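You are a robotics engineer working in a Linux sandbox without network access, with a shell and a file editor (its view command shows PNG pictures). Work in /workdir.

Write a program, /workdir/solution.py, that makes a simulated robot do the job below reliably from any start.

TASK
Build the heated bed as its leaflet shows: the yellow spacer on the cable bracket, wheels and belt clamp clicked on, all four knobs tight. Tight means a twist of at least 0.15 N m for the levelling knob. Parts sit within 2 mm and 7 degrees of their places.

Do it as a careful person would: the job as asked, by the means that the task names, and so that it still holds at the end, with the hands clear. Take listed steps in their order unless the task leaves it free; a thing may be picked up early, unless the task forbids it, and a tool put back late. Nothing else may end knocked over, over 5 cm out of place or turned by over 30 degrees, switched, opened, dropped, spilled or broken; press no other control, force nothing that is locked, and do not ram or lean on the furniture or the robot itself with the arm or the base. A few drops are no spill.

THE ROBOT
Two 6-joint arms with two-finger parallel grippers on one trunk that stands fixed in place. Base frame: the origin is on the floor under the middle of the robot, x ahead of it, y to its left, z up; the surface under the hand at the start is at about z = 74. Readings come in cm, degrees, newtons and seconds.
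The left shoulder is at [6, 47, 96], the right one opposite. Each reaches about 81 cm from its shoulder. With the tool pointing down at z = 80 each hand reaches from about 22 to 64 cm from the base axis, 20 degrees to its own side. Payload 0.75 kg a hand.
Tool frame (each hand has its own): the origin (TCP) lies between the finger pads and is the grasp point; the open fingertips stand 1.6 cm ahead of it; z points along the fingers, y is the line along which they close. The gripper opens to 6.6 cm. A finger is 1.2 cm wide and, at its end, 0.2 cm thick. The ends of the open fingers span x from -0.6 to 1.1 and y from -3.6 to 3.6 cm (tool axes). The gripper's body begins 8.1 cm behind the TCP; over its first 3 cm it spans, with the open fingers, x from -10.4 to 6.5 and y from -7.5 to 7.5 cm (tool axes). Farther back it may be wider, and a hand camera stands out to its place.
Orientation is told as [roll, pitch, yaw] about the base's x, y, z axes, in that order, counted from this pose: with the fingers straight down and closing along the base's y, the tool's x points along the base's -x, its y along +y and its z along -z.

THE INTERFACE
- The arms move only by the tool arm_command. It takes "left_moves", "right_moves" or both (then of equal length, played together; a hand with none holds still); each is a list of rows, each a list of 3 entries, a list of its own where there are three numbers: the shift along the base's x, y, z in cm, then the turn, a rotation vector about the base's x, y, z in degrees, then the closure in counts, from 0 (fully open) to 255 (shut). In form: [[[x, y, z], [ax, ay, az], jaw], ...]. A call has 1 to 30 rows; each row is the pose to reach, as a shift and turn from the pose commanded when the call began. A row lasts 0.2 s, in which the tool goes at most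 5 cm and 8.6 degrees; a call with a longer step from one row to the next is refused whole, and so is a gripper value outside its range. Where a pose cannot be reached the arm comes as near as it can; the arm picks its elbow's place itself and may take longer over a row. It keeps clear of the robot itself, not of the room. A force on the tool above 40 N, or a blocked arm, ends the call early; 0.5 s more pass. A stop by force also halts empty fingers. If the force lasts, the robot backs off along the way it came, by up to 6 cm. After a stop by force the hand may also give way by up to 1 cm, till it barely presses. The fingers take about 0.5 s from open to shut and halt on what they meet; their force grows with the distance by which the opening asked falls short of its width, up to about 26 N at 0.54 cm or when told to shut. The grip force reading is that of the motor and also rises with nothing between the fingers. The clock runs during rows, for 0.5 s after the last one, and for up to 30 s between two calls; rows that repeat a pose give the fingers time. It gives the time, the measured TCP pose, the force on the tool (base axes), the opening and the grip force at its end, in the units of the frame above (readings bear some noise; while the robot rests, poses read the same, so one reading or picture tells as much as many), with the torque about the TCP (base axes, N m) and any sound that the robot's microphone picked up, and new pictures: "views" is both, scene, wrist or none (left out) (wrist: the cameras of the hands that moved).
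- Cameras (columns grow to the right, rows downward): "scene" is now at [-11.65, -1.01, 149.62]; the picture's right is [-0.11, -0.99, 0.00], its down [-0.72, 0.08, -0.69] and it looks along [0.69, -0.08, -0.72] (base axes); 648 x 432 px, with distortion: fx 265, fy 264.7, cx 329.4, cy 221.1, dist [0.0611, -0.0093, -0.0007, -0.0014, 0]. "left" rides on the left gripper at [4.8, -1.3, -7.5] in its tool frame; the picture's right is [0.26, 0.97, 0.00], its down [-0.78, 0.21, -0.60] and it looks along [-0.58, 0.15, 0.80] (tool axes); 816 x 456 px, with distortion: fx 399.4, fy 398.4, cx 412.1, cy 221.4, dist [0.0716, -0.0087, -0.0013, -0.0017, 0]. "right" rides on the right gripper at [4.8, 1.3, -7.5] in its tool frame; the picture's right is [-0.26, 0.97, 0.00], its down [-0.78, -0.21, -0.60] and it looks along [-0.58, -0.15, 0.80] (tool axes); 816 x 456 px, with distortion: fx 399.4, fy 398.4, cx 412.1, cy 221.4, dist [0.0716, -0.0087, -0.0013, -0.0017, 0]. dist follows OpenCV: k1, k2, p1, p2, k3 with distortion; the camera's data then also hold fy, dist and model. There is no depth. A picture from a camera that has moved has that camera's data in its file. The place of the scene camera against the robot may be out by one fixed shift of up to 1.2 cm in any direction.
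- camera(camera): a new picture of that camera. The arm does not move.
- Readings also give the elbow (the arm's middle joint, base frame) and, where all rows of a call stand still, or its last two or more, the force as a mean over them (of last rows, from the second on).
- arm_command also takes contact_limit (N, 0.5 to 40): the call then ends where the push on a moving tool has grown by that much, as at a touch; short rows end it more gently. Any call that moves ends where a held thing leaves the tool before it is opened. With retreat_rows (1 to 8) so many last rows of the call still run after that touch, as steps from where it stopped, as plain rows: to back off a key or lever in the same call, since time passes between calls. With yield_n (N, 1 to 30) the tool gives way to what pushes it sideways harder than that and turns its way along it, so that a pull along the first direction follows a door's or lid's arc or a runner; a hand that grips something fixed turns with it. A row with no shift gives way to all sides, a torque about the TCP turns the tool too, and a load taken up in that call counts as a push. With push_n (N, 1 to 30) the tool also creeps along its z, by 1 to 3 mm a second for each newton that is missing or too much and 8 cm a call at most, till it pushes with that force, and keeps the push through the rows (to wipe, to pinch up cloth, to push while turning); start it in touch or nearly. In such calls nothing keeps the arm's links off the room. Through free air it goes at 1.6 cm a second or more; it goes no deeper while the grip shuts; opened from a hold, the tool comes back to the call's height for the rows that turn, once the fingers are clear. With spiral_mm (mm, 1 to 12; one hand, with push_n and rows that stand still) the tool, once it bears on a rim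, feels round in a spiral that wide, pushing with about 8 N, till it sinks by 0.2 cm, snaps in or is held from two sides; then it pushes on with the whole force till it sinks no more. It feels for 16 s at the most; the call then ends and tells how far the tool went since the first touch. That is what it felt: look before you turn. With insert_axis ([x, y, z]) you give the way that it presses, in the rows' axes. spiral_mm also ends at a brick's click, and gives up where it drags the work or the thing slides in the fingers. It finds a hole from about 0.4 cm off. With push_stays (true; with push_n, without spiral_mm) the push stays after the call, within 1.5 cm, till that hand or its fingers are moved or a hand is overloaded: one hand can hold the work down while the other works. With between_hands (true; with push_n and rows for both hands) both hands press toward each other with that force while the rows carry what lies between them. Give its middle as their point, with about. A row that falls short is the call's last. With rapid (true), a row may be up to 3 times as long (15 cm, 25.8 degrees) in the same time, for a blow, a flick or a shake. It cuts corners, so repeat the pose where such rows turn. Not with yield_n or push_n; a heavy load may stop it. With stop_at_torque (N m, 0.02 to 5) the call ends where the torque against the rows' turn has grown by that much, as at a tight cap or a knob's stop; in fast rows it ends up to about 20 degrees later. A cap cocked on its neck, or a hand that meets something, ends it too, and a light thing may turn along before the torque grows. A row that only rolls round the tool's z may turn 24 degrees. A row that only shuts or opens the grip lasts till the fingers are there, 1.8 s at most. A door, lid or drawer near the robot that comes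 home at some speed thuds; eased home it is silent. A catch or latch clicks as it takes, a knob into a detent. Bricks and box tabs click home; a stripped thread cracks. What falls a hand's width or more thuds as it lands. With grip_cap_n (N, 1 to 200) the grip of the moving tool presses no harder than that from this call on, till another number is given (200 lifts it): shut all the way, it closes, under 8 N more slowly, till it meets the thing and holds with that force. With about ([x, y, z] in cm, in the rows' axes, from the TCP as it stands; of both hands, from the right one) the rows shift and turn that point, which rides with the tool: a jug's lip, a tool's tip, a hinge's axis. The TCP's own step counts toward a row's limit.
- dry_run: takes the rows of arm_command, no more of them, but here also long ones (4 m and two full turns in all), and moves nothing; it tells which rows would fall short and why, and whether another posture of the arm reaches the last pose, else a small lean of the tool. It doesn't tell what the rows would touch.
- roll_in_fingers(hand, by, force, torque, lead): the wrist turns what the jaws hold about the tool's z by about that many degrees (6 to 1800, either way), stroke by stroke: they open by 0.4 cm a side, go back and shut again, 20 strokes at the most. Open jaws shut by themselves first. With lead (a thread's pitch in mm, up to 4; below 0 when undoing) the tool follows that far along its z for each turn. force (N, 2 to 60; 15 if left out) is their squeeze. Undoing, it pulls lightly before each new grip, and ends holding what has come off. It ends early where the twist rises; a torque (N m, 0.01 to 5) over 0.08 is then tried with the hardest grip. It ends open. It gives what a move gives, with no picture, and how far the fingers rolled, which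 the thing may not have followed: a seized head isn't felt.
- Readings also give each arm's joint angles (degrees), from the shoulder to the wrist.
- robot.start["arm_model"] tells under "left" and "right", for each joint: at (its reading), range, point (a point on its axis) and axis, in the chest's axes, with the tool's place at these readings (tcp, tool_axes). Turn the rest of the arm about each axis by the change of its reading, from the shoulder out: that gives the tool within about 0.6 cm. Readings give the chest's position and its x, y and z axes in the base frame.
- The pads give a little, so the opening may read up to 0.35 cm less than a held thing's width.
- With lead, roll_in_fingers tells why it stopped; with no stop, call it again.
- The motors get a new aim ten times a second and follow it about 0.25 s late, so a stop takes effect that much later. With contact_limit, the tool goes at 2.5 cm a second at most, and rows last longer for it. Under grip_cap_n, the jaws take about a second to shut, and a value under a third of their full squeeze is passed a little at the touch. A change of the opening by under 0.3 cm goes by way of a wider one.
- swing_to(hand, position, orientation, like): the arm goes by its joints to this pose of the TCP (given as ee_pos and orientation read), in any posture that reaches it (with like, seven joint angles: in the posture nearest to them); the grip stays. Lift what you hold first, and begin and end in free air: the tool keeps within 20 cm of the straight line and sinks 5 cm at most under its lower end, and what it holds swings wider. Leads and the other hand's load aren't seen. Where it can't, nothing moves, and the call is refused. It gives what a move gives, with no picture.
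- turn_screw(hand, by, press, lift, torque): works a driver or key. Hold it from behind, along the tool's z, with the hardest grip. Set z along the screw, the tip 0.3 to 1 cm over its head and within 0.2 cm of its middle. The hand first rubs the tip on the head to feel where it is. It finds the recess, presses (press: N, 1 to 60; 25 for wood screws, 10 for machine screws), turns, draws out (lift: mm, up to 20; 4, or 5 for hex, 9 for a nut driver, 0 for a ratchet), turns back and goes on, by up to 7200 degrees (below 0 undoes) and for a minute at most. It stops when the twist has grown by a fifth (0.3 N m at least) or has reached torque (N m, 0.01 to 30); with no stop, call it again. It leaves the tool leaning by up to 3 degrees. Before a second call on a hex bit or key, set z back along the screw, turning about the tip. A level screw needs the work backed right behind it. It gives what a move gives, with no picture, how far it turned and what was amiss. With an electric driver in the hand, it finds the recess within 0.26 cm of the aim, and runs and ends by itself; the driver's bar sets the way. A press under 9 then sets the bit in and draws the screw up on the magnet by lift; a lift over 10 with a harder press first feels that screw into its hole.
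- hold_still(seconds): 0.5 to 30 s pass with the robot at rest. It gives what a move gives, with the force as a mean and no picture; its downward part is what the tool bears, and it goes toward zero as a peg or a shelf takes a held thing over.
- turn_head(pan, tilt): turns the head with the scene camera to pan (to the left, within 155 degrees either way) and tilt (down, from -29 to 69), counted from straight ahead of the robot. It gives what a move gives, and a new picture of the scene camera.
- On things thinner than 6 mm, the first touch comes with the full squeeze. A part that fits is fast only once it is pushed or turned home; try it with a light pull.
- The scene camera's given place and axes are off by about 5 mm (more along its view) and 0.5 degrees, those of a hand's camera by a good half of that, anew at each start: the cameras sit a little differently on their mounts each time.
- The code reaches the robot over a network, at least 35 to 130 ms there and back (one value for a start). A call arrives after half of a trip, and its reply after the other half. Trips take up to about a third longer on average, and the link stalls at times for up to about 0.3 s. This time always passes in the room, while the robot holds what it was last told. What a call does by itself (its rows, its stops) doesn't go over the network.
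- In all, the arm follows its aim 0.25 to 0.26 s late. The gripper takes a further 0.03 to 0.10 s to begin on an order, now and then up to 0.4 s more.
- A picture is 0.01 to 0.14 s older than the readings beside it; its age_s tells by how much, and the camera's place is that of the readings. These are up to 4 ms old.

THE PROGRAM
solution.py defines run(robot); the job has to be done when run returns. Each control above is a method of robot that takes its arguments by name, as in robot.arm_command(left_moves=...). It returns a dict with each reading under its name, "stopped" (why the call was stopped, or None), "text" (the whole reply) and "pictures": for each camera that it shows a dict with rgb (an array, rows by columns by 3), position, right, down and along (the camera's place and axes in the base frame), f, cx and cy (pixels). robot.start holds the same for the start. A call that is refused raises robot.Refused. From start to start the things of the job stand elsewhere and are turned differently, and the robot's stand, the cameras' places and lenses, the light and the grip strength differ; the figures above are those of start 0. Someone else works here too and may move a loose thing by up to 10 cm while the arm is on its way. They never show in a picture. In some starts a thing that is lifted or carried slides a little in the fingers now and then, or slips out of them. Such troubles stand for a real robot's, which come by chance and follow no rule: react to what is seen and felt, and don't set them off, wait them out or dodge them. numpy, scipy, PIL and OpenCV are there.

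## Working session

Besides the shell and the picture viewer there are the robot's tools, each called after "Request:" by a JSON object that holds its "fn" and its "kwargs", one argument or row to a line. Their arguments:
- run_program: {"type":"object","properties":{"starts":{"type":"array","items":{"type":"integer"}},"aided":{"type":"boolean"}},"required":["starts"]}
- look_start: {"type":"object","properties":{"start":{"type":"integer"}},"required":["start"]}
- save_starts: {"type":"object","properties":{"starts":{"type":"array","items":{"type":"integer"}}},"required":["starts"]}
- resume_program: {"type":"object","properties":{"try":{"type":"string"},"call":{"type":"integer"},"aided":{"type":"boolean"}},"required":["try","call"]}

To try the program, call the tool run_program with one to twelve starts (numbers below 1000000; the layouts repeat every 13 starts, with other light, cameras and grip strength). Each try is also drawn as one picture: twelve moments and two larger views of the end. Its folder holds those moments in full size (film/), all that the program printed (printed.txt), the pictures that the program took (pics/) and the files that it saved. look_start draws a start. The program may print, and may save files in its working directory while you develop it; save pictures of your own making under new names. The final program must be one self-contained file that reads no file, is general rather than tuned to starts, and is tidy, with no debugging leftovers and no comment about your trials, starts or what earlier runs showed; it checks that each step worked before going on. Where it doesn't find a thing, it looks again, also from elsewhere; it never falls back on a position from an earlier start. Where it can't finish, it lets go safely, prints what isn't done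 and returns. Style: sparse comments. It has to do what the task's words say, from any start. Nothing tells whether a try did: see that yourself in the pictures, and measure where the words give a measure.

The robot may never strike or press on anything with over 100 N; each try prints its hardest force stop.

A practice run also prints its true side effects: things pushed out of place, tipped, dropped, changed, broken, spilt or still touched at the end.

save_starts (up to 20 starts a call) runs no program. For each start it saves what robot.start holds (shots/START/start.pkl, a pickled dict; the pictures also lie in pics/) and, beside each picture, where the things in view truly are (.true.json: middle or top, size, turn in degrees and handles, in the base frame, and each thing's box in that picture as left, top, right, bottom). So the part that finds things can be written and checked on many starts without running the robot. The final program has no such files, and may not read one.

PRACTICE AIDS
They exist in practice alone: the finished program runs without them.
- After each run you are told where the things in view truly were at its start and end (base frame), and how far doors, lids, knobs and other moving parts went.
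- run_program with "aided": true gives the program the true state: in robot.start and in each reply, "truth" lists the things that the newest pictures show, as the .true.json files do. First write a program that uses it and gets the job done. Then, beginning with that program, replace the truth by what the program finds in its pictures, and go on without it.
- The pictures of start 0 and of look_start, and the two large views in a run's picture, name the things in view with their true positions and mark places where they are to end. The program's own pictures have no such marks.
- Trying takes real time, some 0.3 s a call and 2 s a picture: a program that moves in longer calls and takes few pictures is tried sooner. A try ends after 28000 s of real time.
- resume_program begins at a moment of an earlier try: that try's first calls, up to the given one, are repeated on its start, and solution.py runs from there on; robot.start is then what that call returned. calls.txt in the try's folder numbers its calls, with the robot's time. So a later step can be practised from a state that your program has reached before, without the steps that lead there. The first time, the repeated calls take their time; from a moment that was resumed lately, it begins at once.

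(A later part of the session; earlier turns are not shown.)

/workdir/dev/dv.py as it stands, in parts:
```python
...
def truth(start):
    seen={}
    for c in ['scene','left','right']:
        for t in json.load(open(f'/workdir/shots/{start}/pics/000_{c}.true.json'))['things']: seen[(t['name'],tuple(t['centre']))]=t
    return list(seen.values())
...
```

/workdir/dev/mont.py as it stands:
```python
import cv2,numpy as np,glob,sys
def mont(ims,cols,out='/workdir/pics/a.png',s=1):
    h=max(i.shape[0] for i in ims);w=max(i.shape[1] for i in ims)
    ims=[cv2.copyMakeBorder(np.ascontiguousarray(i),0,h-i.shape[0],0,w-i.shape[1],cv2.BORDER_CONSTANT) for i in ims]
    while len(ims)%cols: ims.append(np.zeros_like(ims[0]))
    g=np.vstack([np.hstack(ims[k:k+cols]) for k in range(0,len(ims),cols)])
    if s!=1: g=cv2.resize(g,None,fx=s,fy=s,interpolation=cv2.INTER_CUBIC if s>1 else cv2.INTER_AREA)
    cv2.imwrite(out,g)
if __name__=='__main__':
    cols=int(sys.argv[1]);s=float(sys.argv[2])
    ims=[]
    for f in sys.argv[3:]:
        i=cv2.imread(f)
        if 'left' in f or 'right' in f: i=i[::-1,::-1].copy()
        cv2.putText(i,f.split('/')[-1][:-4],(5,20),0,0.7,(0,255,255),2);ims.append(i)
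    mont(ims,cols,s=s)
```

```bash
cd /workdir; cat src/s8_job.py
```

```text
# ---------------------------------------------------------------- handling

class Handler:
    """Knows where the things are, and takes them from place to place."""

    def __init__(self, robot):
        self.link = Link(robot)
        self.arms = Arm(self.link, "left"), Arm(self.link, "right")
        self.bed, self.loose = None, []
        self.bare = np.ones(MAP_SIZE, np.uint8)
        self.active = None

    def things(self, *left_out):
        return [thing for thing in [self.bed, *self.loose] if thing not in left_out]

    def screens(self, thing):
        return [(other.shape, other.T, 0.1) for other in self.things(thing)
                if other is self.bed or thing is self.bed or norm(other.middle - thing.middle) < other.kind.radius + 9]

    def park(self, arm):
        arm.travel(arm.posed(np.array([32.0, -40.0 * arm.side, 96.0])))

    def use(self, arm):
        if self.active not in (None, arm):
            self.park(self.active)
        self.active = arm

    # ------------------------------------------------------------ looking

    def refit(self, view, thing, radius, angle, tilt=0.4, rise=0.1):
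        """The thing's pose in the view, given that it is within about the radius and the angle of where it was."""
        others, T = self.screens(thing), thing.T
        distance = norm(view.eye - T[:3, 3]) if thing.kind in KINDS else view.eye[2] - T[2, 3]
        blur = float(np.clip(round(radius * 40 / distance), 1.5, 4))
        middle = pose(thing.kind.middle if thing.kind else (0, 0, 0))
        step = min(8.0, 3 * blur * distance / 400 / np.radians(norm(np.vstack(thing.shape.corners), axis=1).max()))
        turns = sorted(np.arange(-int(angle / step), int(angle / step) + 1) * step, key=abs)
        starts = [T @ middle @ flat(0, 0, 0, a) @ inv(middle) for a in turns]
        prior = belief([radius, radius, rise], [tilt, tilt, max(angle, 0.3)])
        return search(view, thing.shape, starts, grid(radius, max(radius / 20, 0.04)), blur, prior, None, others)

    def track_bed(self, view, radius, angle):
        found = self.refit(view, self.bed, radius, angle, tilt=0.25)
        say('  bed', difference(found.T, self.bed.T), round(found.match, 2), found.count)
        if found.match < 0.4 or found.count < 15:
            return None
        self.bed.T = flat(*found.T[:2, 3], TABLE, yaw_of(found.T))
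        return found.T

    def track(self, view, thing, radius, angle):
        tilted = thing.kind is CARRIAGE
        angle = min(angle, thing.kind.period / 2)
        found = self.refit(view, thing, radius, angle, tilt=3 if tilted else 0.5, rise=0.5 if tilted else 0.02)
        say('  track', thing.kind.name, difference(found.T, thing.T), round(found.match, 2), found.count)
        if found.match < 0.5 or found.count < 25:
            return False
        thing.T = found.T if tilted else flat(*found.T[:2, 3], thing.T[2, 3], yaw_of(found.T))
        return True

    def track_load(self, arm, view, radius=0.3):
        """Updates how the load sits in the fingers."""
        thing, axes = arm.load, arm.tool[:3, :3]
        view.screens = [(shape, T, -0.03) for shape, T, _ in view.screens]
        guess = arm.tool @ arm.held
        prior = belief([0.3, 0.15, 0.1], [2, 4, 5 if thing.kind is KNOB else 1.5], axes)
        lever = np.eye(6)
        lever[:3, 3:] = np.radians(np.cross(np.eye(3), guess[:3, :3] @ thing.kind.grip).T)
        found = search(view, thing.shape, [guess], grid(radius, 0.04, axes.T[:2]), 1.5, lever.T @ prior @ lever, guess)
        view.screens = [(shape, T, arm.doubt) for shape, T, _ in view.screens]
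        say('  load', difference(inv(arm.tool) @ found.T, arm.held), round(found.match, 2), found.count)
        if found.match < 0.4:
            return False
        arm.held, thing.T = inv(arm.tool) @ found.T, found.T
        return True

    # ------------------------------------------------------------ choosing grips

    @staticmethod
    def opening(kind):
        return min(OPEN, kind.width + 1.8)

    def rate(self, arm, tool, points, room, slack=0.0):
        """The cost of a tool pose, or None where it is out of reach or hits something."""
        if not (arm.reaches(tool, REACH - 0.3 + slack) and arm.reaches(shifted(tool, 6 * UP), REACH + 0.4 + slack)):
            return None
        points = apply(tool, points) + slack * UP
        space = room.space(points) if points[-600:, 2].min() > TABLE + 1 else 0
        q = arm.solve(tool)
        strain = max(0.0, stretch(arm.side, tool) - 57.5)
        return (3 - space) ** 2 * 5 + abs(q[5]) / 25 + abs(q[3]) / 10 + 2 * strain if space else None

    def grips(self, arm, thing, leans, room, skews=(0,)):
        """The possible ways to take the thing, as (cost, tool pose in its frame)."""
        kind = thing.kind
        points = gripper_points(kind.width, self.opening(kind))
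        for lean, facing, skew in itertools.product(leans, kind.headings, skews):
            hold = kind.hold(facing + skew, lean)
            cost = self.rate(arm, thing.T @ hold, points, room)
            if cost is not None:
                yield cost + abs(lean) + abs(skew) / 2, hold

    def ends(self, arm, kind, hold, places, room, slack=0.0):
        """The places that suit this grip, best first, as (cost, place)."""
        points = gripper_points(kind.width, kind.width + 1.0)
        rated = [(self.rate(arm, place @ hold, points, room, slack), place) for place in places]
        return sorted([item for item in rated if item[0] is not None], key=lambda item: item[0])

    def cleared(self, arm, tool):
        return tool[0, 3] > 38 or arm.allowed(tool)

    def direct(self, thing, seat, check=True):
        """The cheapest way to bring the thing to its seat in one grip, as (cost, arm, hold), or None."""
        room, best = Room(self.things(thing)), None
        places = [self.bed.T @ T for T in seat.turns()]
        leans = range(-thing.kind.lean, thing.kind.lean + 1, 5)
        options = sorted([(cost, arm.side, k, arm, hold) for arm in self.arms
                          for k, (cost, hold) in enumerate(self.grips(arm, thing, leans, room))])
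        hopeless = set()
        for cost, side, _, arm, hold in options:
            if best and cost >= best[0]:
                break
            if thing.kind.period <= 30 and (side, round(hold[2, 2], 3)) in hopeless:
                continue
            ends = self.ends(arm, thing.kind, hold, places, room)
            if not ends:
                hopeless.add((side, round(hold[2, 2], 3)))
            elif (not best or cost + ends[0][0] < best[0]) and (not check or self.cleared(arm, thing.T @ hold)):
                best = cost + ends[0][0], arm, hold
        return best

    # ------------------------------------------------------------ taking and leaving

    def pick(self, arm, thing, hold):
        kind = thing.kind
        self.use(arm)
        arm.set_jaw(OPEN)
        expected = thing.T
        for back, radius, angle in ((9.0, 2.0, 25), (4.5, 0.5, 5))[kind is not CARRIAGE:]:
            above = thing.T @ hold @ pose((0, 0, -back))
            arm.travel(shifted(above, max(0.0, 0.9 * back - (above - thing.T @ hold)[2, 3]) * UP))
            if not self.track(arm.look(), thing, max(radius, 1.2), max(angle, 15)):
                raise Trouble(f"the {kind.name} is not where it was seen")
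        if not kind.period:
            thing.T = flat(*thing.T[:3, 3], yaw_of(expected))
        tool = thing.T @ hold
        arm.set_jaw(self.opening(kind))
        tip = np.array([kind.pinch, 0, FINGERTIP])
        arm.settle(tool, tip, [0.2, 0.2, 0.15, 2, 2, 2])
        arm.grip(0)
        say('  gripped', arm.width, 'tips', apply(arm.tool, tip) - apply(thing.T, kind.grip))
        if abs(arm.width + 0.12 - kind.width) > 0.45:
            raise Trouble(f"the fingers missed the {kind.name}")
        held = inv(arm.tool) @ thing.T
        held[1, 3] -= apply(held, kind.grip)[1]
        arm.load, arm.held = thing, held
        arm.move(shifted(arm.tool, 3 * UP), step=1.0, rest=0)

    def release(self, arm):
        kind = arm.load.kind
        arm.load.T, arm.load = arm.tool @ arm.held, None
        arm.grip(kind.width + 1.0)
        arm.move(shifted(arm.tool, (kind.height + 1.0) * UP), step=1.0, rest=0)

    def put(self, arm, place):
        thing = arm.load
        tool = place @ inv(arm.held)
        arm.travel(shifted(tool, 3 * UP))
        arm.move(shifted(tool, -0.1 * UP), step=0.6)
        for _ in range(3):
            gap = (arm.tool - tool)[2, 3]
            say('  put gap', gap)
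            if gap < 0.12:
                break
            arm.send([joints(arm.side, shifted(arm.aim, -(gap + 0.1) * UP))] * 2)
        self.release(arm)
        thing.T = flat(*thing.T[:2, 3], place[2, 3], yaw_of(thing.T))

    def mate(self, arm, seat):
        """Brings the load over its peg and down until it has entered."""
        thing, kind = arm.load, seat.kind
        room = Room(self.things(thing))
        ends = self.ends(arm, kind, inv(arm.held), [self.bed.T @ T for T in seat.turns()], room, 0.5)
        place = next((place for _, place in ends if self.cleared(arm, place @ inv(arm.held))), None)
        if place is None:
            raise Trouble(f"{seat.name} cannot be reached with this grip")
        home = inv(self.bed.T) @ place

        def tool_at(bed, height):
            return shifted(bed @ home, height * UP) @ inv(arm.held)

        arm.travel(tool_at(self.bed.T, seat.entry + 3.5))
        view = arm.look()
        self.track_load(arm, view, 0.5)
        bed = self.track_bed(view, 0.8, 3)
        yaw = {CARRIAGE: 0.3, BRACKET: 1.0, CLAMP: 1.5}.get(kind, 6.0)
        tolerance = [0.07, 0.07, 0.2, 2.5, 2.5, yaw]
        trim, aimed = None, None
        for attempt, offset in enumerate([(0, 0), (0, 0), (0, 0), *circle((0, 0), 0.12, 5), *circle((0, 0), 0.22, 7)]):
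            bed = self.bed.T if bed is None else bed
            hover = shifted(tool_at(bed, seat.entry + 0.45), (*offset, 0))
            aimed = hover if aimed is None else aimed
            trim = None if trim is None else trim + arm.solve(aimed) - arm.solve(hover)
            trim, aimed = arm.settle(hover, arm.held[:3, 3], tolerance, trim=trim), hover
            if attempt:
                arm.land(hover, trim, 0, sink=1.05, rise=2.45)
                off = difference(arm.tool @ arm.held, bed @ home)
                say('  peck', off, arm.read('force'), 'IN' if off[2] < seat.entry - 0.3 else 'BLOCKED')
                if off[2] < seat.entry - 0.3:
                    return bed @ home
                arm.land(hover, trim, 0)
            view = arm.look()
            self.track_load(arm, view, 0.15)
            bed = self.track_bed(view, 0.4 if attempt else 0.15, 1.5 if attempt else 0.5)
        raise Trouble(f"{seat.name} would not go on")
```

```bash
cd /workdir/dev; for f in harness.py h2.py e4.py e10.py e11.py e12.py e14.py dv.py t5.py t6.py; do echo "### $f"; cat $f; done
```

```text
### harness.py


# ---- dev harness
import pickle,time,json
np.set_printoptions(suppress=True,precision=2,linewidth=200)
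LOG=[]
def say(*a): print(f'[{len(LOG)}]',*a,file=open('out.txt','a'))
class Logged:
    def __init__(s,robot): s.r=robot;s.start=robot.start;s.Refused=robot.Refused
    def __getattr__(s,name):
        def f(**kw):
            r=getattr(s.r,name)(**kw)
            LOG.append(dict(name=name,kw=kw,r={k:v for k,v in r.items() if k!='pictures'},pics={c:{k:v for k,v in p.items() if k!='rgb'} for c,p in r.get('pictures',{}).items()}))
            if r.get('stopped'): say('STOPPED',name,str(r['stopped'])[:110])
            for c,p in r.get('pictures',{}).items(): cv2.imwrite(f'p{len(LOG)-1:03d}_{c}.png',p['rgb'][:,:,::-1])
            return r
        return f
_look=Arm.look
def _look2(self):
    v=_look(self);LOG[-1].update(camera=v.camera,tool=self.tool,calibration=self.calibration.copy(),mount=self.mount);return v
Arm.look=_look2
def save(): pickle.dump(LOG,open('log.pkl','wb'))
def extra(reply):
    return ' | '.join(l for l in reply['text'].split('\n') if not l.startswith(('left_','right_','chest','head pan','t:','left joints','right joints')))
def truth_of(link,name): return [t for t in link.reply.get('truth',[]) if name in t['name']]
def state(arm,tag,T=None):
    say(tag,'t',arm.link.reply['t'],'tool',arm.tool[:3,3],'' if T is None else f'err {difference(arm.tool,T)}','F',arm.read('force'),'T',arm.read('wrist_torque'),'w',arm.width,extra(arm.link.reply))
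def run(robot):
    try: main(Logged(robot))
    finally: save()
_search=search
def search(view,shape,starts,shifts,blur,prior,mean=None,others=()):
    f=_search(view,shape,starts,shifts,blur,prior,mean,others)
    if hasattr(view,'n'): LOG[view.n].setdefault('fits',[]).append((f.T,f.match,f.count)+tuple(a.astype(np.float32) for a in edges_in(view,shape,f.T,others)[2:4]))
    return f
def _look3(self):
    v=_look2(self);v.n=len(LOG)-1;return v
Arm.look=_look3
### h2.py
NAMES=dict(bracket=BRACKET,short=SHORT_SPACER,tall=TALL_SPACER,carriage=CARRIAGE,wheel=WHEEL,clamp=CLAMP,knob=KNOB)
def from_truth(job,truth,shift):
    for t in truth:
        for n,k in NAMES.items():
            if n in t['name'] and 'rest' not in t['name']:
                T=flat(*(np.array(t['centre'][:2])+shift),74,t['yaw'])@pose(-k.middle*[1,1,0])
                if k is CARRIAGE: T[2,3]=t['centre'][2]-1.05
                job.loose.append(Thing(k,T))
class Pk(pickle.Pickler):
    def persistent_id(s,o):
        if isinstance(o,Link): return 'link'
        if isinstance(o,Kind): return 'k%d'%KINDS.index(o)
        if isinstance(o,type) and globals().get(o.__name__) is o and o.__module__==Kind.__module__: return 'c'+o.__name__
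def checkpoint(job,tag=''):
    import copyreg
    n=BASE+len(LOG);Pk(open(f'ck{n}.pkl','wb')).dump(flatten(job));say('CHECK',n,tag,'t',job.link.reply['t'])
def flatten(o,memo=None):
    memo={} if memo is None else memo
    if isinstance(o,(Link,Kind)): return o
    if type(o).__module__==Kind.__module__ and hasattr(o,'__dict__'):
        if id(o) not in memo:
            memo[id(o)]=d={'__cls__':type(o).__name__};d.update({k:flatten(v,memo) for k,v in o.__dict__.items()})
        return memo[id(o)]
    if isinstance(o,(list,tuple)): return type(o)(flatten(v,memo) for v in o)
    if isinstance(o,dict): return {k:flatten(v,memo) for k,v in o.items()}
    return o
def inflate(o,memo):
    if isinstance(o,dict) and '__cls__' in o:
        if id(o) not in memo:
            c=globals()[o['__cls__']];memo[id(o)]=x=c.__new__(c);x.__dict__.update({k:inflate(v,memo) for k,v in o.items() if k!='__cls__'})
        return memo[id(o)]
    if isinstance(o,(list,tuple)): return type(o)(inflate(v,memo) for v in o)
    if isinstance(o,dict): return {k:inflate(v,memo) for k,v in o.items()}
    return o
BASE=0
def resume(robot,run,n):
    global BASE
    import glob
    BASE=n;link=Link(robot);u=pickle.Unpickler(open(glob.glob(f'/workdir/runs/{run}*')[0]+f'/ck{n}.pkl','rb'))
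    u.persistent_load=lambda p:link if p=='link' else KINDS[int(p[1:])]
    return inflate(u.load(),{})
### e4.py
def park(arm):
    T=arm.tool;arm.move(shifted(T,[0,0,max(0,90-T[2,3])]),arm.posed(np.array([32,-38.*arm.side,98])))
def calib(link,arms,plate):
    sights=[]
    for arm in arms:
        for k,(roll,lean,dist) in enumerate([(0,0,32),(0,-18,24),(0,20,22),(-75,0,28),(-150,15,24),(75,0,28),(150,15,24)]):
            T=arm.viewing(plate[:3,3],dist,roll,lean)
            if T is None or T[2,3]<83: say('skip',k);continue
            st=arm.move(T);v=arm.look();f=fit_plate(v,plate,6 if k<2 else 2)
            if f.match>.3:
                sights.append(sight_of(arm,v,f));plate,e=solve_calibration(arms,sights,plate)
            say(arm.name,k,st,round(f.match,2),f.count,difference(f.T,plate),'e',e[-1].round(1))
        arm.doubt=.12;say(arm.calibration);park(arm)
    say('plate',plate[:3,3],yaw_of(plate),e.round(1))
    return plate
def restore(robot,run):
    link=Link(robot);plate,ds=pickle.load(open(f'/workdir/runs/{run}/state.pkl','rb'));arms=[]
    for d in ds:
        a=Arm.__new__(Arm);a.__dict__.update(d);a.link=link;a.habits=np.zeros((2,6));arms.append(a)
    return link,arms[0],arms[1],plate
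def land(arm,T,lift=1.5,bias=None,wiggle=(1,0,1,1,0,1),depth=0,**opt):
    bias=np.zeros(6) if bias is None else bias
    q=arm.solve(T);top=arm.solve(shifted(T,lift*UP));way=np.array([1,1,1,1,np.sign(q[4]-top[4]),1.])
    w=1.4*np.array(wiggle);end=arm.solve(shifted(T,-depth*UP))
    pts=[top-w,top-w,top-w/2,top]+[top+(end-top)*s for s in np.linspace(0,1,int((lift+depth)/.5)+1)[1:]]
    cmds=[p-arm.lag(p,way)-bias for p in pts]
    for c in cmds[:4]: c[[1,4]]-=2*arm.FRICTION[[1,4]]*way[[1,4]]
    arm.way=way;return arm.send(cmds+cmds[-1:],**opt)
def settle(arm,T,tol=.1,tries=4,lift=1.5):
    bias=np.zeros(6);w=(1,0,1,1,0,1)
    for k in range(tries):
        land(arm,T,lift,bias,w);e=arm.motors()-arm.solve(T);d=difference(arm.tool,T);say('  land',d,'q',e)
        if norm(d[:2])<tol and abs(d[2])<1.5*tol: break
        w=np.array([1,0,1,1,0,1])*(np.abs(e)>[.05,0,.15,.12,0,.3]);bias+=.8*e*np.maximum(w,[0,1,0,0,1,0])
    return bias
def locate(arm,shape,T,radius=1.0,yaws=(0,)):
    v=arm.look();T=sweep(v,shape,[nudged(T,[0,0,0,0,0,a]) for a in yaws],grid(radius,.05),1.5)[0][1]
    return fit(v,shape,T,belief([.5,.5,.1],[.3,.3,5]),spans=(4,3,2,2))
def in_hand(arm,shape,held):
    v=arm.look();T=arm.tool@held;ax=arm.tool[:3,:3]
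    T=sweep(v,shape,[T],grid(.5,.04,ax.T[:2]),1.5)[0][1]
    f=fit(v,shape,T,belief([.3,.3,.3],[2,3,3],ax),spans=(4,3,2,2));return v,f
### e10.py
def done(job,arm,seat,place):
    thing=arm.load or job.last;tool=place@inv(arm.held)
    if arm.load: job.release(arm)
    arm.set_jaw(OPEN);arm.move(shifted(tool,4*UP));v=arm.look()
    job.track_bed(v,.8,3);thing.T=job.bed.T@seat.T@flat(0,0,0,yaw_of(inv(job.bed.T@seat.T)@place));f=job.refit(v,thing,.3,3,1,.3)
    say(' seat',seat.name,difference(inv(job.bed.T)@f.T,seat.T),round(f.match,2))
    job.loose.remove(thing);seat.filled=True;job.bed.shape=job.bed.shape.joined(thing.shape,inv(job.bed.T)@thing.T)
def info(arm,place,tag): say('  ',tag,difference(arm.tool@arm.held,place),arm.read('force'),arm.read('wrist_torque'),arm.width,extra(arm.link.reply))
def slide(job,arm,seat,place):
    arm.move(shifted(place@inv(arm.held),-.1*UP),step=.5);info(arm,place,'slid')
def click(job,arm,seat,place):
    slide(job,arm,seat,place);q=joints(arm.side,arm.aim)
    for f in (5,10,15,20,25):
        arm.press(q,f);info(arm,place,f'press {f}')
        if 'click' in job.link.reply['text']: break
    arm.press(q,0);info(arm,place,'eased')
def screw(job,arm,seat,place):
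    info(arm,place,'pecked');q=joints(arm.side,arm.aim);say(q)
    for k in range(2):
        qs=[q+np.array([0,0,0,0,0,arm.side*a]) for a in (15,30,45,60)];q=qs[-1];arm.send(qs+qs[-1:]);info(arm,place,'turned')
    job.last=arm.load;arm.load=None
    for k in range(4):
        r=job.link.call('roll_in_fingers',hand=arm.name,by=1800,lead=0.7,torque=0.22);info(arm,place,'rolled');arm.forget_aim()
    arm.set_jaw(OPEN)
def main(robot):
    link,L,R,plate=restore(robot,'009_start0')
    job=Handler.__new__(Handler);job.link=link;job.arms=(L,R);L.load=R.load=None;job.bed=Thing(None,plate,PLATE);job.loose=[];job.active=None
    from_truth(job,json.load(open('/workdir/shots/0/pics/000_scene.true.json'))['things'],[.45,-.05]);job.steps=leaflet_steps()
    for seats,finish in zip(job.steps,(slide,slide,slide,click,click,screw)):
      while any(not s.filled for s in seats):
        if job.active: job.park(job.active)
        plans=[(job.direct(t,seat),t,seat) for seat in seats if not seat.filled for t in job.loose if t.kind is seat.kind];plans=[p for p in plans if p[0]]
        if not plans: say('no plan',[s.name for s in seats if not s.filled]);break
        (cost,arm,hold),thing,seat=min(plans,key=lambda p:p[0][0]);say(seat.name,arm.name,cost,thing.T[:3,3],arm.solve(thing.T@hold))
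        job.pick(arm,thing,hold)
        try: place=job.mate(arm,seat)
        except Trouble as e:
            say(e)
            if finish is not screw: raise
        finish(job,arm,seat,place);done(job,arm,seat,place)
### e11.py
def roll(arm,q,by,step,**opt):
    n=int(np.ceil(abs(by)/step));qs=[q+np.array([0,0,0,0,0,arm.side*by*(k+1)/n]) for k in range(n)];poses=[forward(arm.side,x) for x in qs]
    r=arm.link.call('arm_command',**{f'{arm.name}_moves':arm.relative(poses)},**opt);arm.aim=poses[-1]
    if r['stopped']: arm.aim=arm.reading()
    return qs[-1],r['stopped']
def screw(job,arm,seat,place):
    def inf(tag): say('  ',tag,'tool',arm.tool[:3,3]-place[:3,3],'j5',round(arm.motors()[5],1),'lag',round(arm.motors()[5]-q[5],2),arm.read('force'),arm.read('wrist_torque'),arm.width,extra(arm.link.reply))
    say('held',arm.held[:3,3]);q=joints(arm.side,arm.aim);inf('pecked')
    slide(job,arm,seat,place);q=joints(arm.side,arm.aim);job.last=arm.load;arm.load=None;total=0
    for stroke in range(14):
        while q[5]*arm.side<110:
            q0=arm.motors()[5];q,st=roll(arm,q,90 if q[5]*arm.side<55 else 30,10,stop_at_torque=0.1);total+=arm.side*(arm.motors()[5]-q0);inf(f'turned {total:.0f}')
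            if st: break
        if st: break
        arm.grip(5.6);q,_=roll(arm,q,-270,23);inf('back')
        v=arm.look();job.last.T=place;job.track_bed(v,.5,2);f=job.refit(v,job.last,.4,15,1,.3);say('  knob',difference(f.T,job.bed.T@seat.T),round(f.match,2))
        arm.grip(0);inf('shut')
    q[5]=arm.motors()[5];arm.send([q]*3);inf('relaxed')
    for k in range(14):
        q,_=roll(arm,q,3,3);inf('step')
        if abs(arm.read('wrist_torque')[2])>(0.42 if seat.name=='knob 3' else .3): break
    q[5]=arm.motors()[5];arm.send([q]*3);inf('relaxed')
    if seat.name=='knob 2':
        arm.move(shifted(arm.tool,[-2,7,0]),step=.7);inf('dragged')
    arm.grip(OPEN);inf('open')
def main(robot):
    link,L,R,plate=restore(robot,'009_start0')
    job=Handler.__new__(Handler);job.link=link;job.arms=(L,R);L.load=R.load=None;job.bed=Thing(None,plate,PLATE);job.loose=[];job.active=None
    from_truth(job,json.load(open('/workdir/shots/0/pics/000_scene.true.json'))['things'],[.45,-.05]);job.steps=leaflet_steps()
    for seats,finish in zip(job.steps,(slide,slide,slide,None,None,screw)):
      while finish and any(not s.filled for s in seats):
        if job.active: job.park(job.active)
        plans=[(job.direct(t,seat),t,seat) for seat in seats if not seat.filled for t in job.loose if t.kind is seat.kind];plans=[p for p in plans if p[0]]
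        if not plans: say('no plan',[s.name for s in seats if not s.filled]);break
        (cost,arm,hold),thing,seat=min(plans,key=lambda p:p[0][0]);say(seat.name,arm.name,cost,thing.T[:3,3],arm.solve(thing.T@hold))
        job.pick(arm,thing,hold)
        place=job.mate(arm,seat)
        finish(job,arm,seat,place);done(job,arm,seat,place)
### e12.py
def rebuild(robot,run,n):
    link,L,R,plate=restore(robot,'009_start0')
    job=Handler.__new__(Handler);job.link=link;job.arms=(L,R);L.load=R.load=None;job.bed=Thing(None,plate,PLATE);job.loose=[];job.active=L
    for e in pickle.load(open(f'/workdir/runs/{run}/log.pkl','rb'))[:n]:
        for a in job.arms:
            m=e['kw'].get(a.name+'_moves')
            if e['name']=='arm_command' and m: a.aim=nudged(a.aim,np.r_[m[-1][0],m[-1][1]]);a.jaw=m[-1][2]
        if e.get('fits'): fit0=e['fits'][0][0]
    job.bed.T=flat(*fit0[:2,3],74,yaw_of(fit0))
    from_truth(job,json.load(open('/workdir/shots/0/pics/000_scene.true.json'))['things'],[.45,-.05]);job.steps=leaflet_steps()
    for seat in sum(job.steps[:3],[]):
        job.bed.shape=job.bed.shape.joined(seat.kind.shape,seat.T);job.loose=[t for t in job.loose if t.kind is not seat.kind]
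    return job
def roll(arm,by,step,**opt):
    n=int(np.ceil(abs(by)/step));poses=[arm.aim@flat(0,0,0,by*(k+1)/n) for k in range(n)];q=joints(arm.side,arm.aim)
    r=arm.link.call('arm_command',**{f'{arm.name}_moves':arm.relative(poses)},**opt);arm.aim=poses[-1]
    if r['stopped']: q[5]=arm.motors()[5];arm.aim=forward(arm.side,q)
    return r['stopped']
def screw(job,arm,seat,place):
    def inf(tag): say('  ',tag,'tip',apply(arm.tool,(0,0,1.6))-place[:3,3],'lag',(arm.motors()-joints(arm.side,arm.aim)).round(1),'Fz',arm.read('force')[2],'Tz',arm.read('wrist_torque')[2],arm.width,extra(arm.link.reply)[:40])
    def see():
        nonlocal place
        v=arm.look();knob.T=place;bed=job.track_bed(v,.6,6)
        if bed is None: raise Trouble('lost')
        knob.T=place=bed@seat.T@flat(0,0,0,yaw_of(inv(bed)@arm.tool@hold));f=job.refit(v,knob,.4,15,1,.3);say('  knob',difference(f.T,place),round(f.match,2))
    say('held',arm.held[:3,3]);inf('pecked');knob=job.last=arm.load;arm.load=None;hold=arm.held;total=0
    arm.send([joints(arm.side,shifted(arm.aim,0*UP))]*2);inf('sunk')
    for stroke in range(12):
        st=None
        while not st and arm.motors()[5]*arm.side<110:
            q0=arm.motors()[5];st=roll(arm,135 if q0*arm.side<10 else 60,7,stop_at_torque=0.18);total+=arm.side*(arm.motors()[5]-q0);inf(f'turned {total:.0f}')
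        if st: break
        arm.grip(OPEN);roll(arm,-270,23);inf('back');see();arm.grip(0)
    arm.grip(OPEN);inf('opened');see()
    if arm.motors()[5]*arm.side>0: roll(arm,-120,23)
    arm.grip(0);inf('shut')
    for k in range(12):
        roll(arm,1.5,1.5);inf('step')
        if abs(arm.read('wrist_torque')[2])>0.45: break
    roll(arm,-1.5,1.5);arm.grip(OPEN);inf('opened');see()
    T=shifted(arm.tool,3*UP);w=np.array([0,0,0,1,0,1])
    arm.land(T,np.zeros(6),w);say('landed',difference(arm.tool,T))
    P=shifted(arm.aim,3*UP);o=Rotation.from_matrix(P[:3,:3]@TOOL_DOWN).as_euler('xyz',degrees=True)
    r=job.link.call('swing_to',hand=arm.name,position=P[:3,3].tolist(),orientation=o.tolist());arm.aim=P;inf('swung');say(r['t'])
    arm.land(T,np.zeros(6),w);say('landed',difference(arm.tool,T))
def main(robot):
    job=rebuild(robot,'020_start0',131);seat=job.steps[5][2];v=job.arms[0].look();job.track_bed(v,1,3);job.park(job.active)
    (cost,arm,hold),thing=min([(p,t) for t in job.loose if t.kind is KNOB for p in [job.direct(t,seat)] if p],key=lambda p:p[0][0])
    job.pick(arm,thing,hold);place=job.mate(arm,seat);screw(job,arm,seat,place)
    arm.move(shifted(arm.tool,5*UP))
### e14.py
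def main(robot):
    job=Handler(robot)
    for arm in job.arms: arm.travel(arm.posed(np.array([27.0,-52.0*arm.side,96.0])))
    v=View(job.link.call('turn_head',pan=0,tilt=50)['pictures']['scene']);f=plate_in_scene(v);plate=by_connector(v,f.T);plate=flat(*plate[:2,3],TABLE,yaw_of(plate));say('scene',plate[:3,3],yaw_of(plate))
    sights=[]
    for arm in job.arms:
        for k,(roll,lean,dist) in enumerate([(0,0,32),(0,-18,24),(0,20,22),(-75,0,28),(-150,15,24),(75,0,28),(150,15,24)]):
            T=arm.viewing(plate[:3,3],dist,roll,lean)
            if T is None or T[2,3]<83: say('skip',k);continue
            st=arm.move(T);v=arm.look();f=fit_plate(v,plate,6 if k<2 else 2)
            if f.match>.3:
                sights.append(sight_of(arm,v,f));plate,e=solve_calibration(job.arms,sights,plate)
            say(arm.name,k,st,round(f.match,2),f.count,difference(f.T,plate),'e',e[-1].round(1))
        arm.doubt=.12;say(arm.calibration)
        for x,y in ((26,4),(58,6),(62,24),(46,30),(29,27)):
            T=arm.viewing((x,-y*arm.side,TABLE),32,0,-20);arm.move(T);arm.look();say('view',x,y,arm.tool[:3,3],arm.motors())
        arm.travel(arm.posed(np.array([27.0,-52.0*arm.side,96.0])))
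    say('plate',plate[:3,3],yaw_of(plate),e.round(1));job.bed=Thing(None,plate,PLATE);checkpoint(job)
### dv.py
"dev helpers: loads src/*.py into this namespace"
import glob,pickle,json,sys,os,time
for _f in sorted(glob.glob('/workdir/src/s*.py')): exec(compile(open(_f).read(),_f,'exec'))
from mont import mont
np.set_printoptions(suppress=True,precision=3,linewidth=180)
def rpy2R(a): return Rotation.from_euler('xyz',a,degrees=True).as_matrix()@TOOL_DOWN
def pics_of(run):
    run=run if run.startswith('/') else glob.glob(f'/workdir/runs/{run}*')[0]
    out=[];last={}
    for i,e in enumerate(pickle.load(open(run+'/log.pkl','rb'))):
        last={**last,**e['r']};e['r']=last
        for c,p in e['pics'].items():
            f=f'{run}/p{i:03d}_{c}.png'
            if not os.path.exists(f): continue
            d=dict(i=i,cam=c,file=f,meta=p,r=e['r'],e=e)
            if c!='scene' and c+'_ee_pos' in e['r']:
                d['side']=1 if c=='right' else -1;d['tool']=pose(e['r'][c+'_ee_pos'],rpy2R(e['r'][c+'_orientation']));d['width']=e['r'][c+'_width']
            out.append(d)
    return out
def picture(d): return dict(d['meta'],rgb=cv2.imread(d['file'])[:,:,::-1].copy())
def truth(start):
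    seen={}
    for c in ['scene','left','right']:
        for t in json.load(open(f'/workdir/shots/{start}/pics/000_{c}.true.json'))['things']: seen[(t['name'],tuple(t['centre']))]=t
    return list(seen.values())
def draw(view,items,zoom=1,crop=None,gamma=0.7,flip=True,others=(),label=''):
    im=(255*view.rgb[:,:,::-1]**gamma).astype(np.uint8)
    E=[edges_in(view,s,T,others) for s,T in items]
    x0=y0=0
    if crop is not None:
        if isinstance(crop,int):
            c=np.vstack([e[2] for e in E]) if sum(len(e[2]) for e in E) else np.array([[400,200]]);c=(c.min(0)+c.max(0))/2;crop=(int(c[0]-crop/2),int(c[1]-crop/2),crop,crop)
        x0,y0,w,h=crop;im=cv2.copyMakeBorder(im,600,600,600,600,cv2.BORDER_CONSTANT)[y0+600:y0+600+h,x0+600:x0+600+w]
    im=cv2.resize(im,None,fx=zoom,fy=zoom,interpolation=cv2.INTER_CUBIC)
    for e,col in zip(E,itertools.cycle([(0,255,0),(255,0,255),(0,255,255),(255,255,0)])):
        for p,n in zip(e[2],e[3]):
            q=(p-[x0,y0]+.5)*zoom-.5;t=n[::-1]*[1,-1]*1.5
            cv2.line(im,tuple(np.rint((q-t)*16).astype(int)),tuple(np.rint((q+t)*16).astype(int)),col,1,cv2.LINE_AA,4)
    im=im[::-1,::-1].copy() if flip else im
    if label: cv2.putText(im,label,(3,14),0,0.45,(0,255,255),1,cv2.LINE_AA)
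    return im

def lview(d):
    "view of a picture logged with its calibrated camera"
    e=d['e']
    return View(picture(d),e['camera'],[(finger_shape(d.get('width',6.6)),e['tool'],0.12)] if 'tool' in e else [])
def crop(v,p,half=60,zoom=4,gamma=0.7,flip=True):
    c=v.project(np.array(p,float));return draw(v,[],zoom,(int(c[0]-half),int(c[1]-half),2*half,2*half),gamma,flip)
def sheet(ims,cols,name='/workdir/pics/a.png'):
    h=max(i.shape[0] for i in ims);w=max(i.shape[1] for i in ims);rows=-(-len(ims)//cols);S=np.zeros((rows*h,cols*w,3),np.uint8)
    for k,i in enumerate(ims): S[k//cols*h:k//cols*h+i.shape[0],k%cols*w:k%cols*w+i.shape[1]]=i
    cv2.imwrite(name,S);print('wrote',name,S.shape)
def mask_of(v,z=30):
    u,w=np.meshgrid(np.arange(v.size[0]),np.arange(v.size[1]));p=np.c_[(np.c_[u.ravel(),w.ravel()]-v.K[:2,2])/v.K[[0,1],[0,1]],np.ones(u.size)]*z
    return v.shows(apply(v.camera,p)).reshape(u.shape)
def outline(im,m,col=(0,0,255),flip=True):
    m=m[::-1,::-1] if flip else m
    cv2.drawContours(im,cv2.findContours(np.ascontiguousarray(m).astype(np.uint8),cv2.RETR_LIST,cv2.CHAIN_APPROX_NONE)[0],-1,col,1);return im
def shown(d,zoom=1,box=None,gamma=.7,last=4):
    "a logged picture with the fits that were made in it"
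    v=View(picture(d));im=(255*v.rgb[:,:,::-1]**gamma).astype(np.uint8);x0=y0=0
    if box: x0,y0,w,h=box;x0,y0=816-x0-w,456-y0-h;im=im[y0:y0+h,x0:x0+w]
    im=cv2.resize(im,None,fx=zoom,fy=zoom,interpolation=cv2.INTER_CUBIC if zoom>1 else cv2.INTER_AREA);F=d['e'].get('fits',[])[-last:]
    for f,col in zip(F,itertools.cycle([(0,255,0),(255,0,255),(0,255,255),(255,255,0)])):
        for p,n in zip(f[3],f[4]):
            q=(p-[x0,y0]+.5)*zoom-.5;t=n[::-1]*[1,-1]*1.5
            cv2.line(im,tuple(np.rint((q-t)*16).astype(int)),tuple(np.rint((q+t)*16).astype(int)),col,1,cv2.LINE_AA,4)
    if d['cam']!='scene': im=im[::-1,::-1].copy()
    cv2.putText(im,f"{d['i']+1} {d['cam'][0]} "+' '.join(f'{f[1]:.2f}/{f[2]}' for f in F),(3,14),0,0.45,(0,255,255),1,cv2.LINE_AA);return im
### t5.py
from dv import *
def table_points(z):
    i,j=np.indices(MAP_SIZE);return np.dstack([MAP_CORNER[0]+i*CELL,MAP_CORNER[1]+j*CELL,np.full(MAP_SIZE,z)])
ims=[]
for S in range(1,13):
    P=pics_of(f'023_start{S}');v=View(picture(P[0]));f=plate_in_scene(v);p=[t for t in truth(S) if 'plate' in t['name']][0]
    v.camera=shifted(v.camera,np.r_[p['centre'][:2],74]-f.T[:3,3]);px=v.project(table_points(74.))
    im=(sample(v.rgb,px)[::-1,::-1,::-1]*255).astype(np.uint8).copy()
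    ims.append(cv2.resize(im,None,fx=.9,fy=.9,interpolation=cv2.INTER_AREA));cv2.putText(ims[-1],str(S),(5,15),0,.5,(0,255,255))
sheet(ims,3)
### t6.py
from dv import *
for S in (1,4,7,8,9,10):
    P=pics_of(f'023_start{S}');v=View(picture(P[0]));L=v.lab[...,0];p=[t for t in truth(S) if 'plate' in t['name']][0]
    c=v.project(np.array([76.,p['centre'][1]-5,82])).astype(int);x0,y0=c[0]-100,max(c[1]-90,0)
    sub=L[y0:y0+170,x0:x0+200];thr=np.percentile(sub,90)-5
    m=cv2.morphologyEx((sub>thr).astype(np.uint8),cv2.MORPH_CLOSE,np.ones((5,5)));n,lab,st,_=cv2.connectedComponentsWithStats(m);k=1+st[1:,4].argmax()
    h=cv2.convexHull(np.argwhere(lab==k)[:,::-1].copy())[:,0]+[x0,y0]
    cs=[h[(h@d).argmax()] for d in np.array([(-1,1),(1,1),(-1,-1),(1,-1)])];a,b=v.cast(np.array(cs[:2]),74.);w=norm(a-b)
    zs=np.arange(74,120,.1);z=zs[np.argmin([abs(norm(np.subtract(*v.cast(np.array(cs[2:]),z)))-w) for z in zs])];t=v.cast(np.array(cs[2:]),z).mean(0)
    print(S,a,b,round(w,1),t,'slope',round((z-74)/(t[0]-(a[0]+b[0])/2),2))
```

```bash
cd /workdir/dev; cat lay.py; python3 t5.py; python3 - <<'E'
from dv import *
for t in truth(4): print(t)
E
```

```text
from dv import *
col={'short':(0,220,220),'tall':(0,140,255),'wheel':(0,0,0),'knob':(0,0,220),'clamp':(0,160,0),'bracket':(255,80,0),'plate':(0,0,0),'carriage':(140,140,140),'rest':(90,160,200)}
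def kind_of(t):
    k=[k for k in col if k in t['name']];return 'rest' if 'rest' in t['name'] else (k[0] if k else None)
def layout(things,label=''):
    s=4.4;im=np.full((int(66*s),int(100*s),3),255,np.uint8);px=lambda q:np.rint(np.c_[(52-np.atleast_2d(q)[:,1])*s,(82-np.atleast_2d(q)[:,0])*s]).astype(np.int32)
    for sd in (1,-1):
        for r,c in ((59,(200,200,200)),(69,(200,200,255))): cv2.circle(im,tuple(px(shoulder(sd))[0]),int(r*s),c,1,cv2.LINE_AA)
    for t in things:
        k=kind_of(t);c=np.array(t['centre']);T=flat(*c,t['yaw']);sx,sy=t['size'][0]/2,t['size'][1]/2
        if k=='carriage':
            for i in (1,-1): cv2.polylines(im,[px(apply(T,[[8.5,8.5*i,0],[-8.5,-8.5*i,0]]))],0,col[k],7,cv2.LINE_AA)
            cv2.polylines(im,[px(apply(T,[[0,3,0],[0,-3,0]]))],0,(255,255,0),2,cv2.LINE_AA)
        elif k in('short','tall','wheel','knob'): cv2.circle(im,tuple(px(c)[0]),int(sx*s+.5),col[k],-1,cv2.LINE_AA)
        else:
            cv2.polylines(im,[px(apply(T,np.c_[rectangle(-sx,sx,-sy,sy),np.zeros(4)]))],1,col.get(k,(255,0,255)),1,cv2.LINE_AA)
            if k=='plate':
                for j,q in enumerate(px(apply(T,np.c_[SCREWS,np.zeros(4)]))): cv2.circle(im,tuple(q),3 if j==0 else 1,(255,0,0),-1)
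            if k=='bracket': cv2.polylines(im,[px(apply(T,[[1.2,.3,0],[1.2,2.9,0]]))],0,col[k],5)
    cv2.putText(im,label,(3,14),0,.5,(0,0,0),1);cv2.rectangle(im,(0,0),im.shape[1::-1],(0,0,0));return im
if __name__=='__main__':
    sheet([layout(truth(S),str(S)) for S in range(13)],4)
    print({t['name'] for S in range(13) for t in truth(S)})
wrote /workdir/pics/a.png (1440, 1755, 3)
{'name': 'heated bed plate', 'centre': [40.0, 5.0, 75.8], 'size': [23.5, 23.5, 3.6], 'yaw': -87.0, 'tilt': 0, 'foot_top_z': [74.0, 77.6], 'box': [491, -28, 847, 218]}
{'name': 'cable bracket', 'centre': [57.8, 25.9, 74.7], 'size': [5.0, 5.8, 1.4], 'yaw': -100.0, 'tilt': 0, 'foot_top_z': [74.0, 75.4]}
{'name': 'short bed spacer', 'centre': [59.3, -18.8, 74.7], 'size': [1.6, 1.6, 1.5], 'yaw': -122.0, 'tilt': 0, 'foot_top_z': [74.0, 75.5], 'box': [421, 285, 435, 304]}
{'name': 'tall bed spacer', 'centre': [57.1, -0.1, 74.9], 'size': [1.6, 1.6, 1.8], 'yaw': -177.0, 'tilt': 0, 'foot_top_z': [74.0, 75.8], 'box': [587, 234, 609, 257]}
{'name': 'tall bed spacer', 'centre': [60.6, -24.1, 74.9], 'size': [1.6, 1.6, 1.8], 'yaw': 1.0, 'tilt': 0, 'foot_top_z': [74.0, 75.8], 'box': [379, 301, 394, 322]}
{'name': 'tall bed spacer', 'centre': [31.3, -30.8, 74.9], 'size': [1.6, 1.6, 1.8], 'yaw': 91.0, 'tilt': 0, 'foot_top_z': [74.0, 75.8], 'box': [181, 59, 213, 86]}
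{'name': 'bed carriage', 'centre': [51.8, 29.9, 75.9], 'size': [19.4, 19.4, 2.1], 'yaw': 96.0, 'tilt': 4, 'foot_top_z': [74.0, 77.9]}
{'name': 'rail wheel', 'centre': [51.5, -26.4, 74.5], 'size': [2.4, 2.2, 1.0], 'yaw': -92.0, 'tilt': 0, 'foot_top_z': [74.0, 75.0], 'box': [330, 243, 354, 265]}
{'name': 'rail wheel', 'centre': [30.4, -26.1, 74.5], 'size': [2.4, 2.2, 1.0], 'yaw': 99.0, 'tilt': 0, 'foot_top_z': [74.0, 75.0], 'box': [232, 26, 268, 63]}
{'name': 'rail wheel', 'centre': [30.2, -17.8, 74.5], 'size': [2.4, 2.2, 1.0], 'yaw': 9.0, 'tilt': 0, 'foot_top_z': [74.0, 75.0], 'box': [334, -7, 367, 31]}
{'name': 'rail wheel', 'centre': [32.2, -11.8, 74.5], 'size': [2.4, 2.2, 1.0], 'yaw': -177.0, 'tilt': 0, 'foot_top_z': [74.0, 75.0], 'box': [420, 1, 452, 38]}
{'name': 'belt clamp', 'centre': [36.4, -31.0, 74.7], 'size': [1.4, 3.6, 1.4], 'yaw': 96.0, 'tilt': 0, 'foot_top_z': [74.0, 75.4], 'box': [207, 110, 251, 157]}
{'name': 'levelling knob', 'centre': [59.9, -12.7, 74.7], 'size': [4.7, 4.7, 1.4], 'yaw': 52.0, 'tilt': 0, 'foot_top_z': [74.0, 75.4], 'box': [459, 269, 504, 307]}
{'name': 'levelling knob', 'centre': [41.7, -21.9, 74.7], 'size': [4.7, 4.7, 1.4], 'yaw': 46.0, 'tilt': 0, 'foot_top_z': [74.0, 75.4], 'box': [323, 137, 377, 190]}
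{'name': 'levelling knob', 'centre': [46.4, -13.5, 74.7], 'size': [4.7, 4.7, 1.4], 'yaw': -65.0, 'tilt': 0, 'foot_top_z': [74.0, 75.4], 'box': [426, 163, 477, 212]}
{'name': 'levelling knob', 'centre': [44.3, -30.2, 74.7], 'size': [4.7, 4.7, 1.4], 'yaw': 67.0, 'tilt': 0, 'foot_top_z': [74.0, 75.4], 'box': [290, 188, 305, 224]}
```

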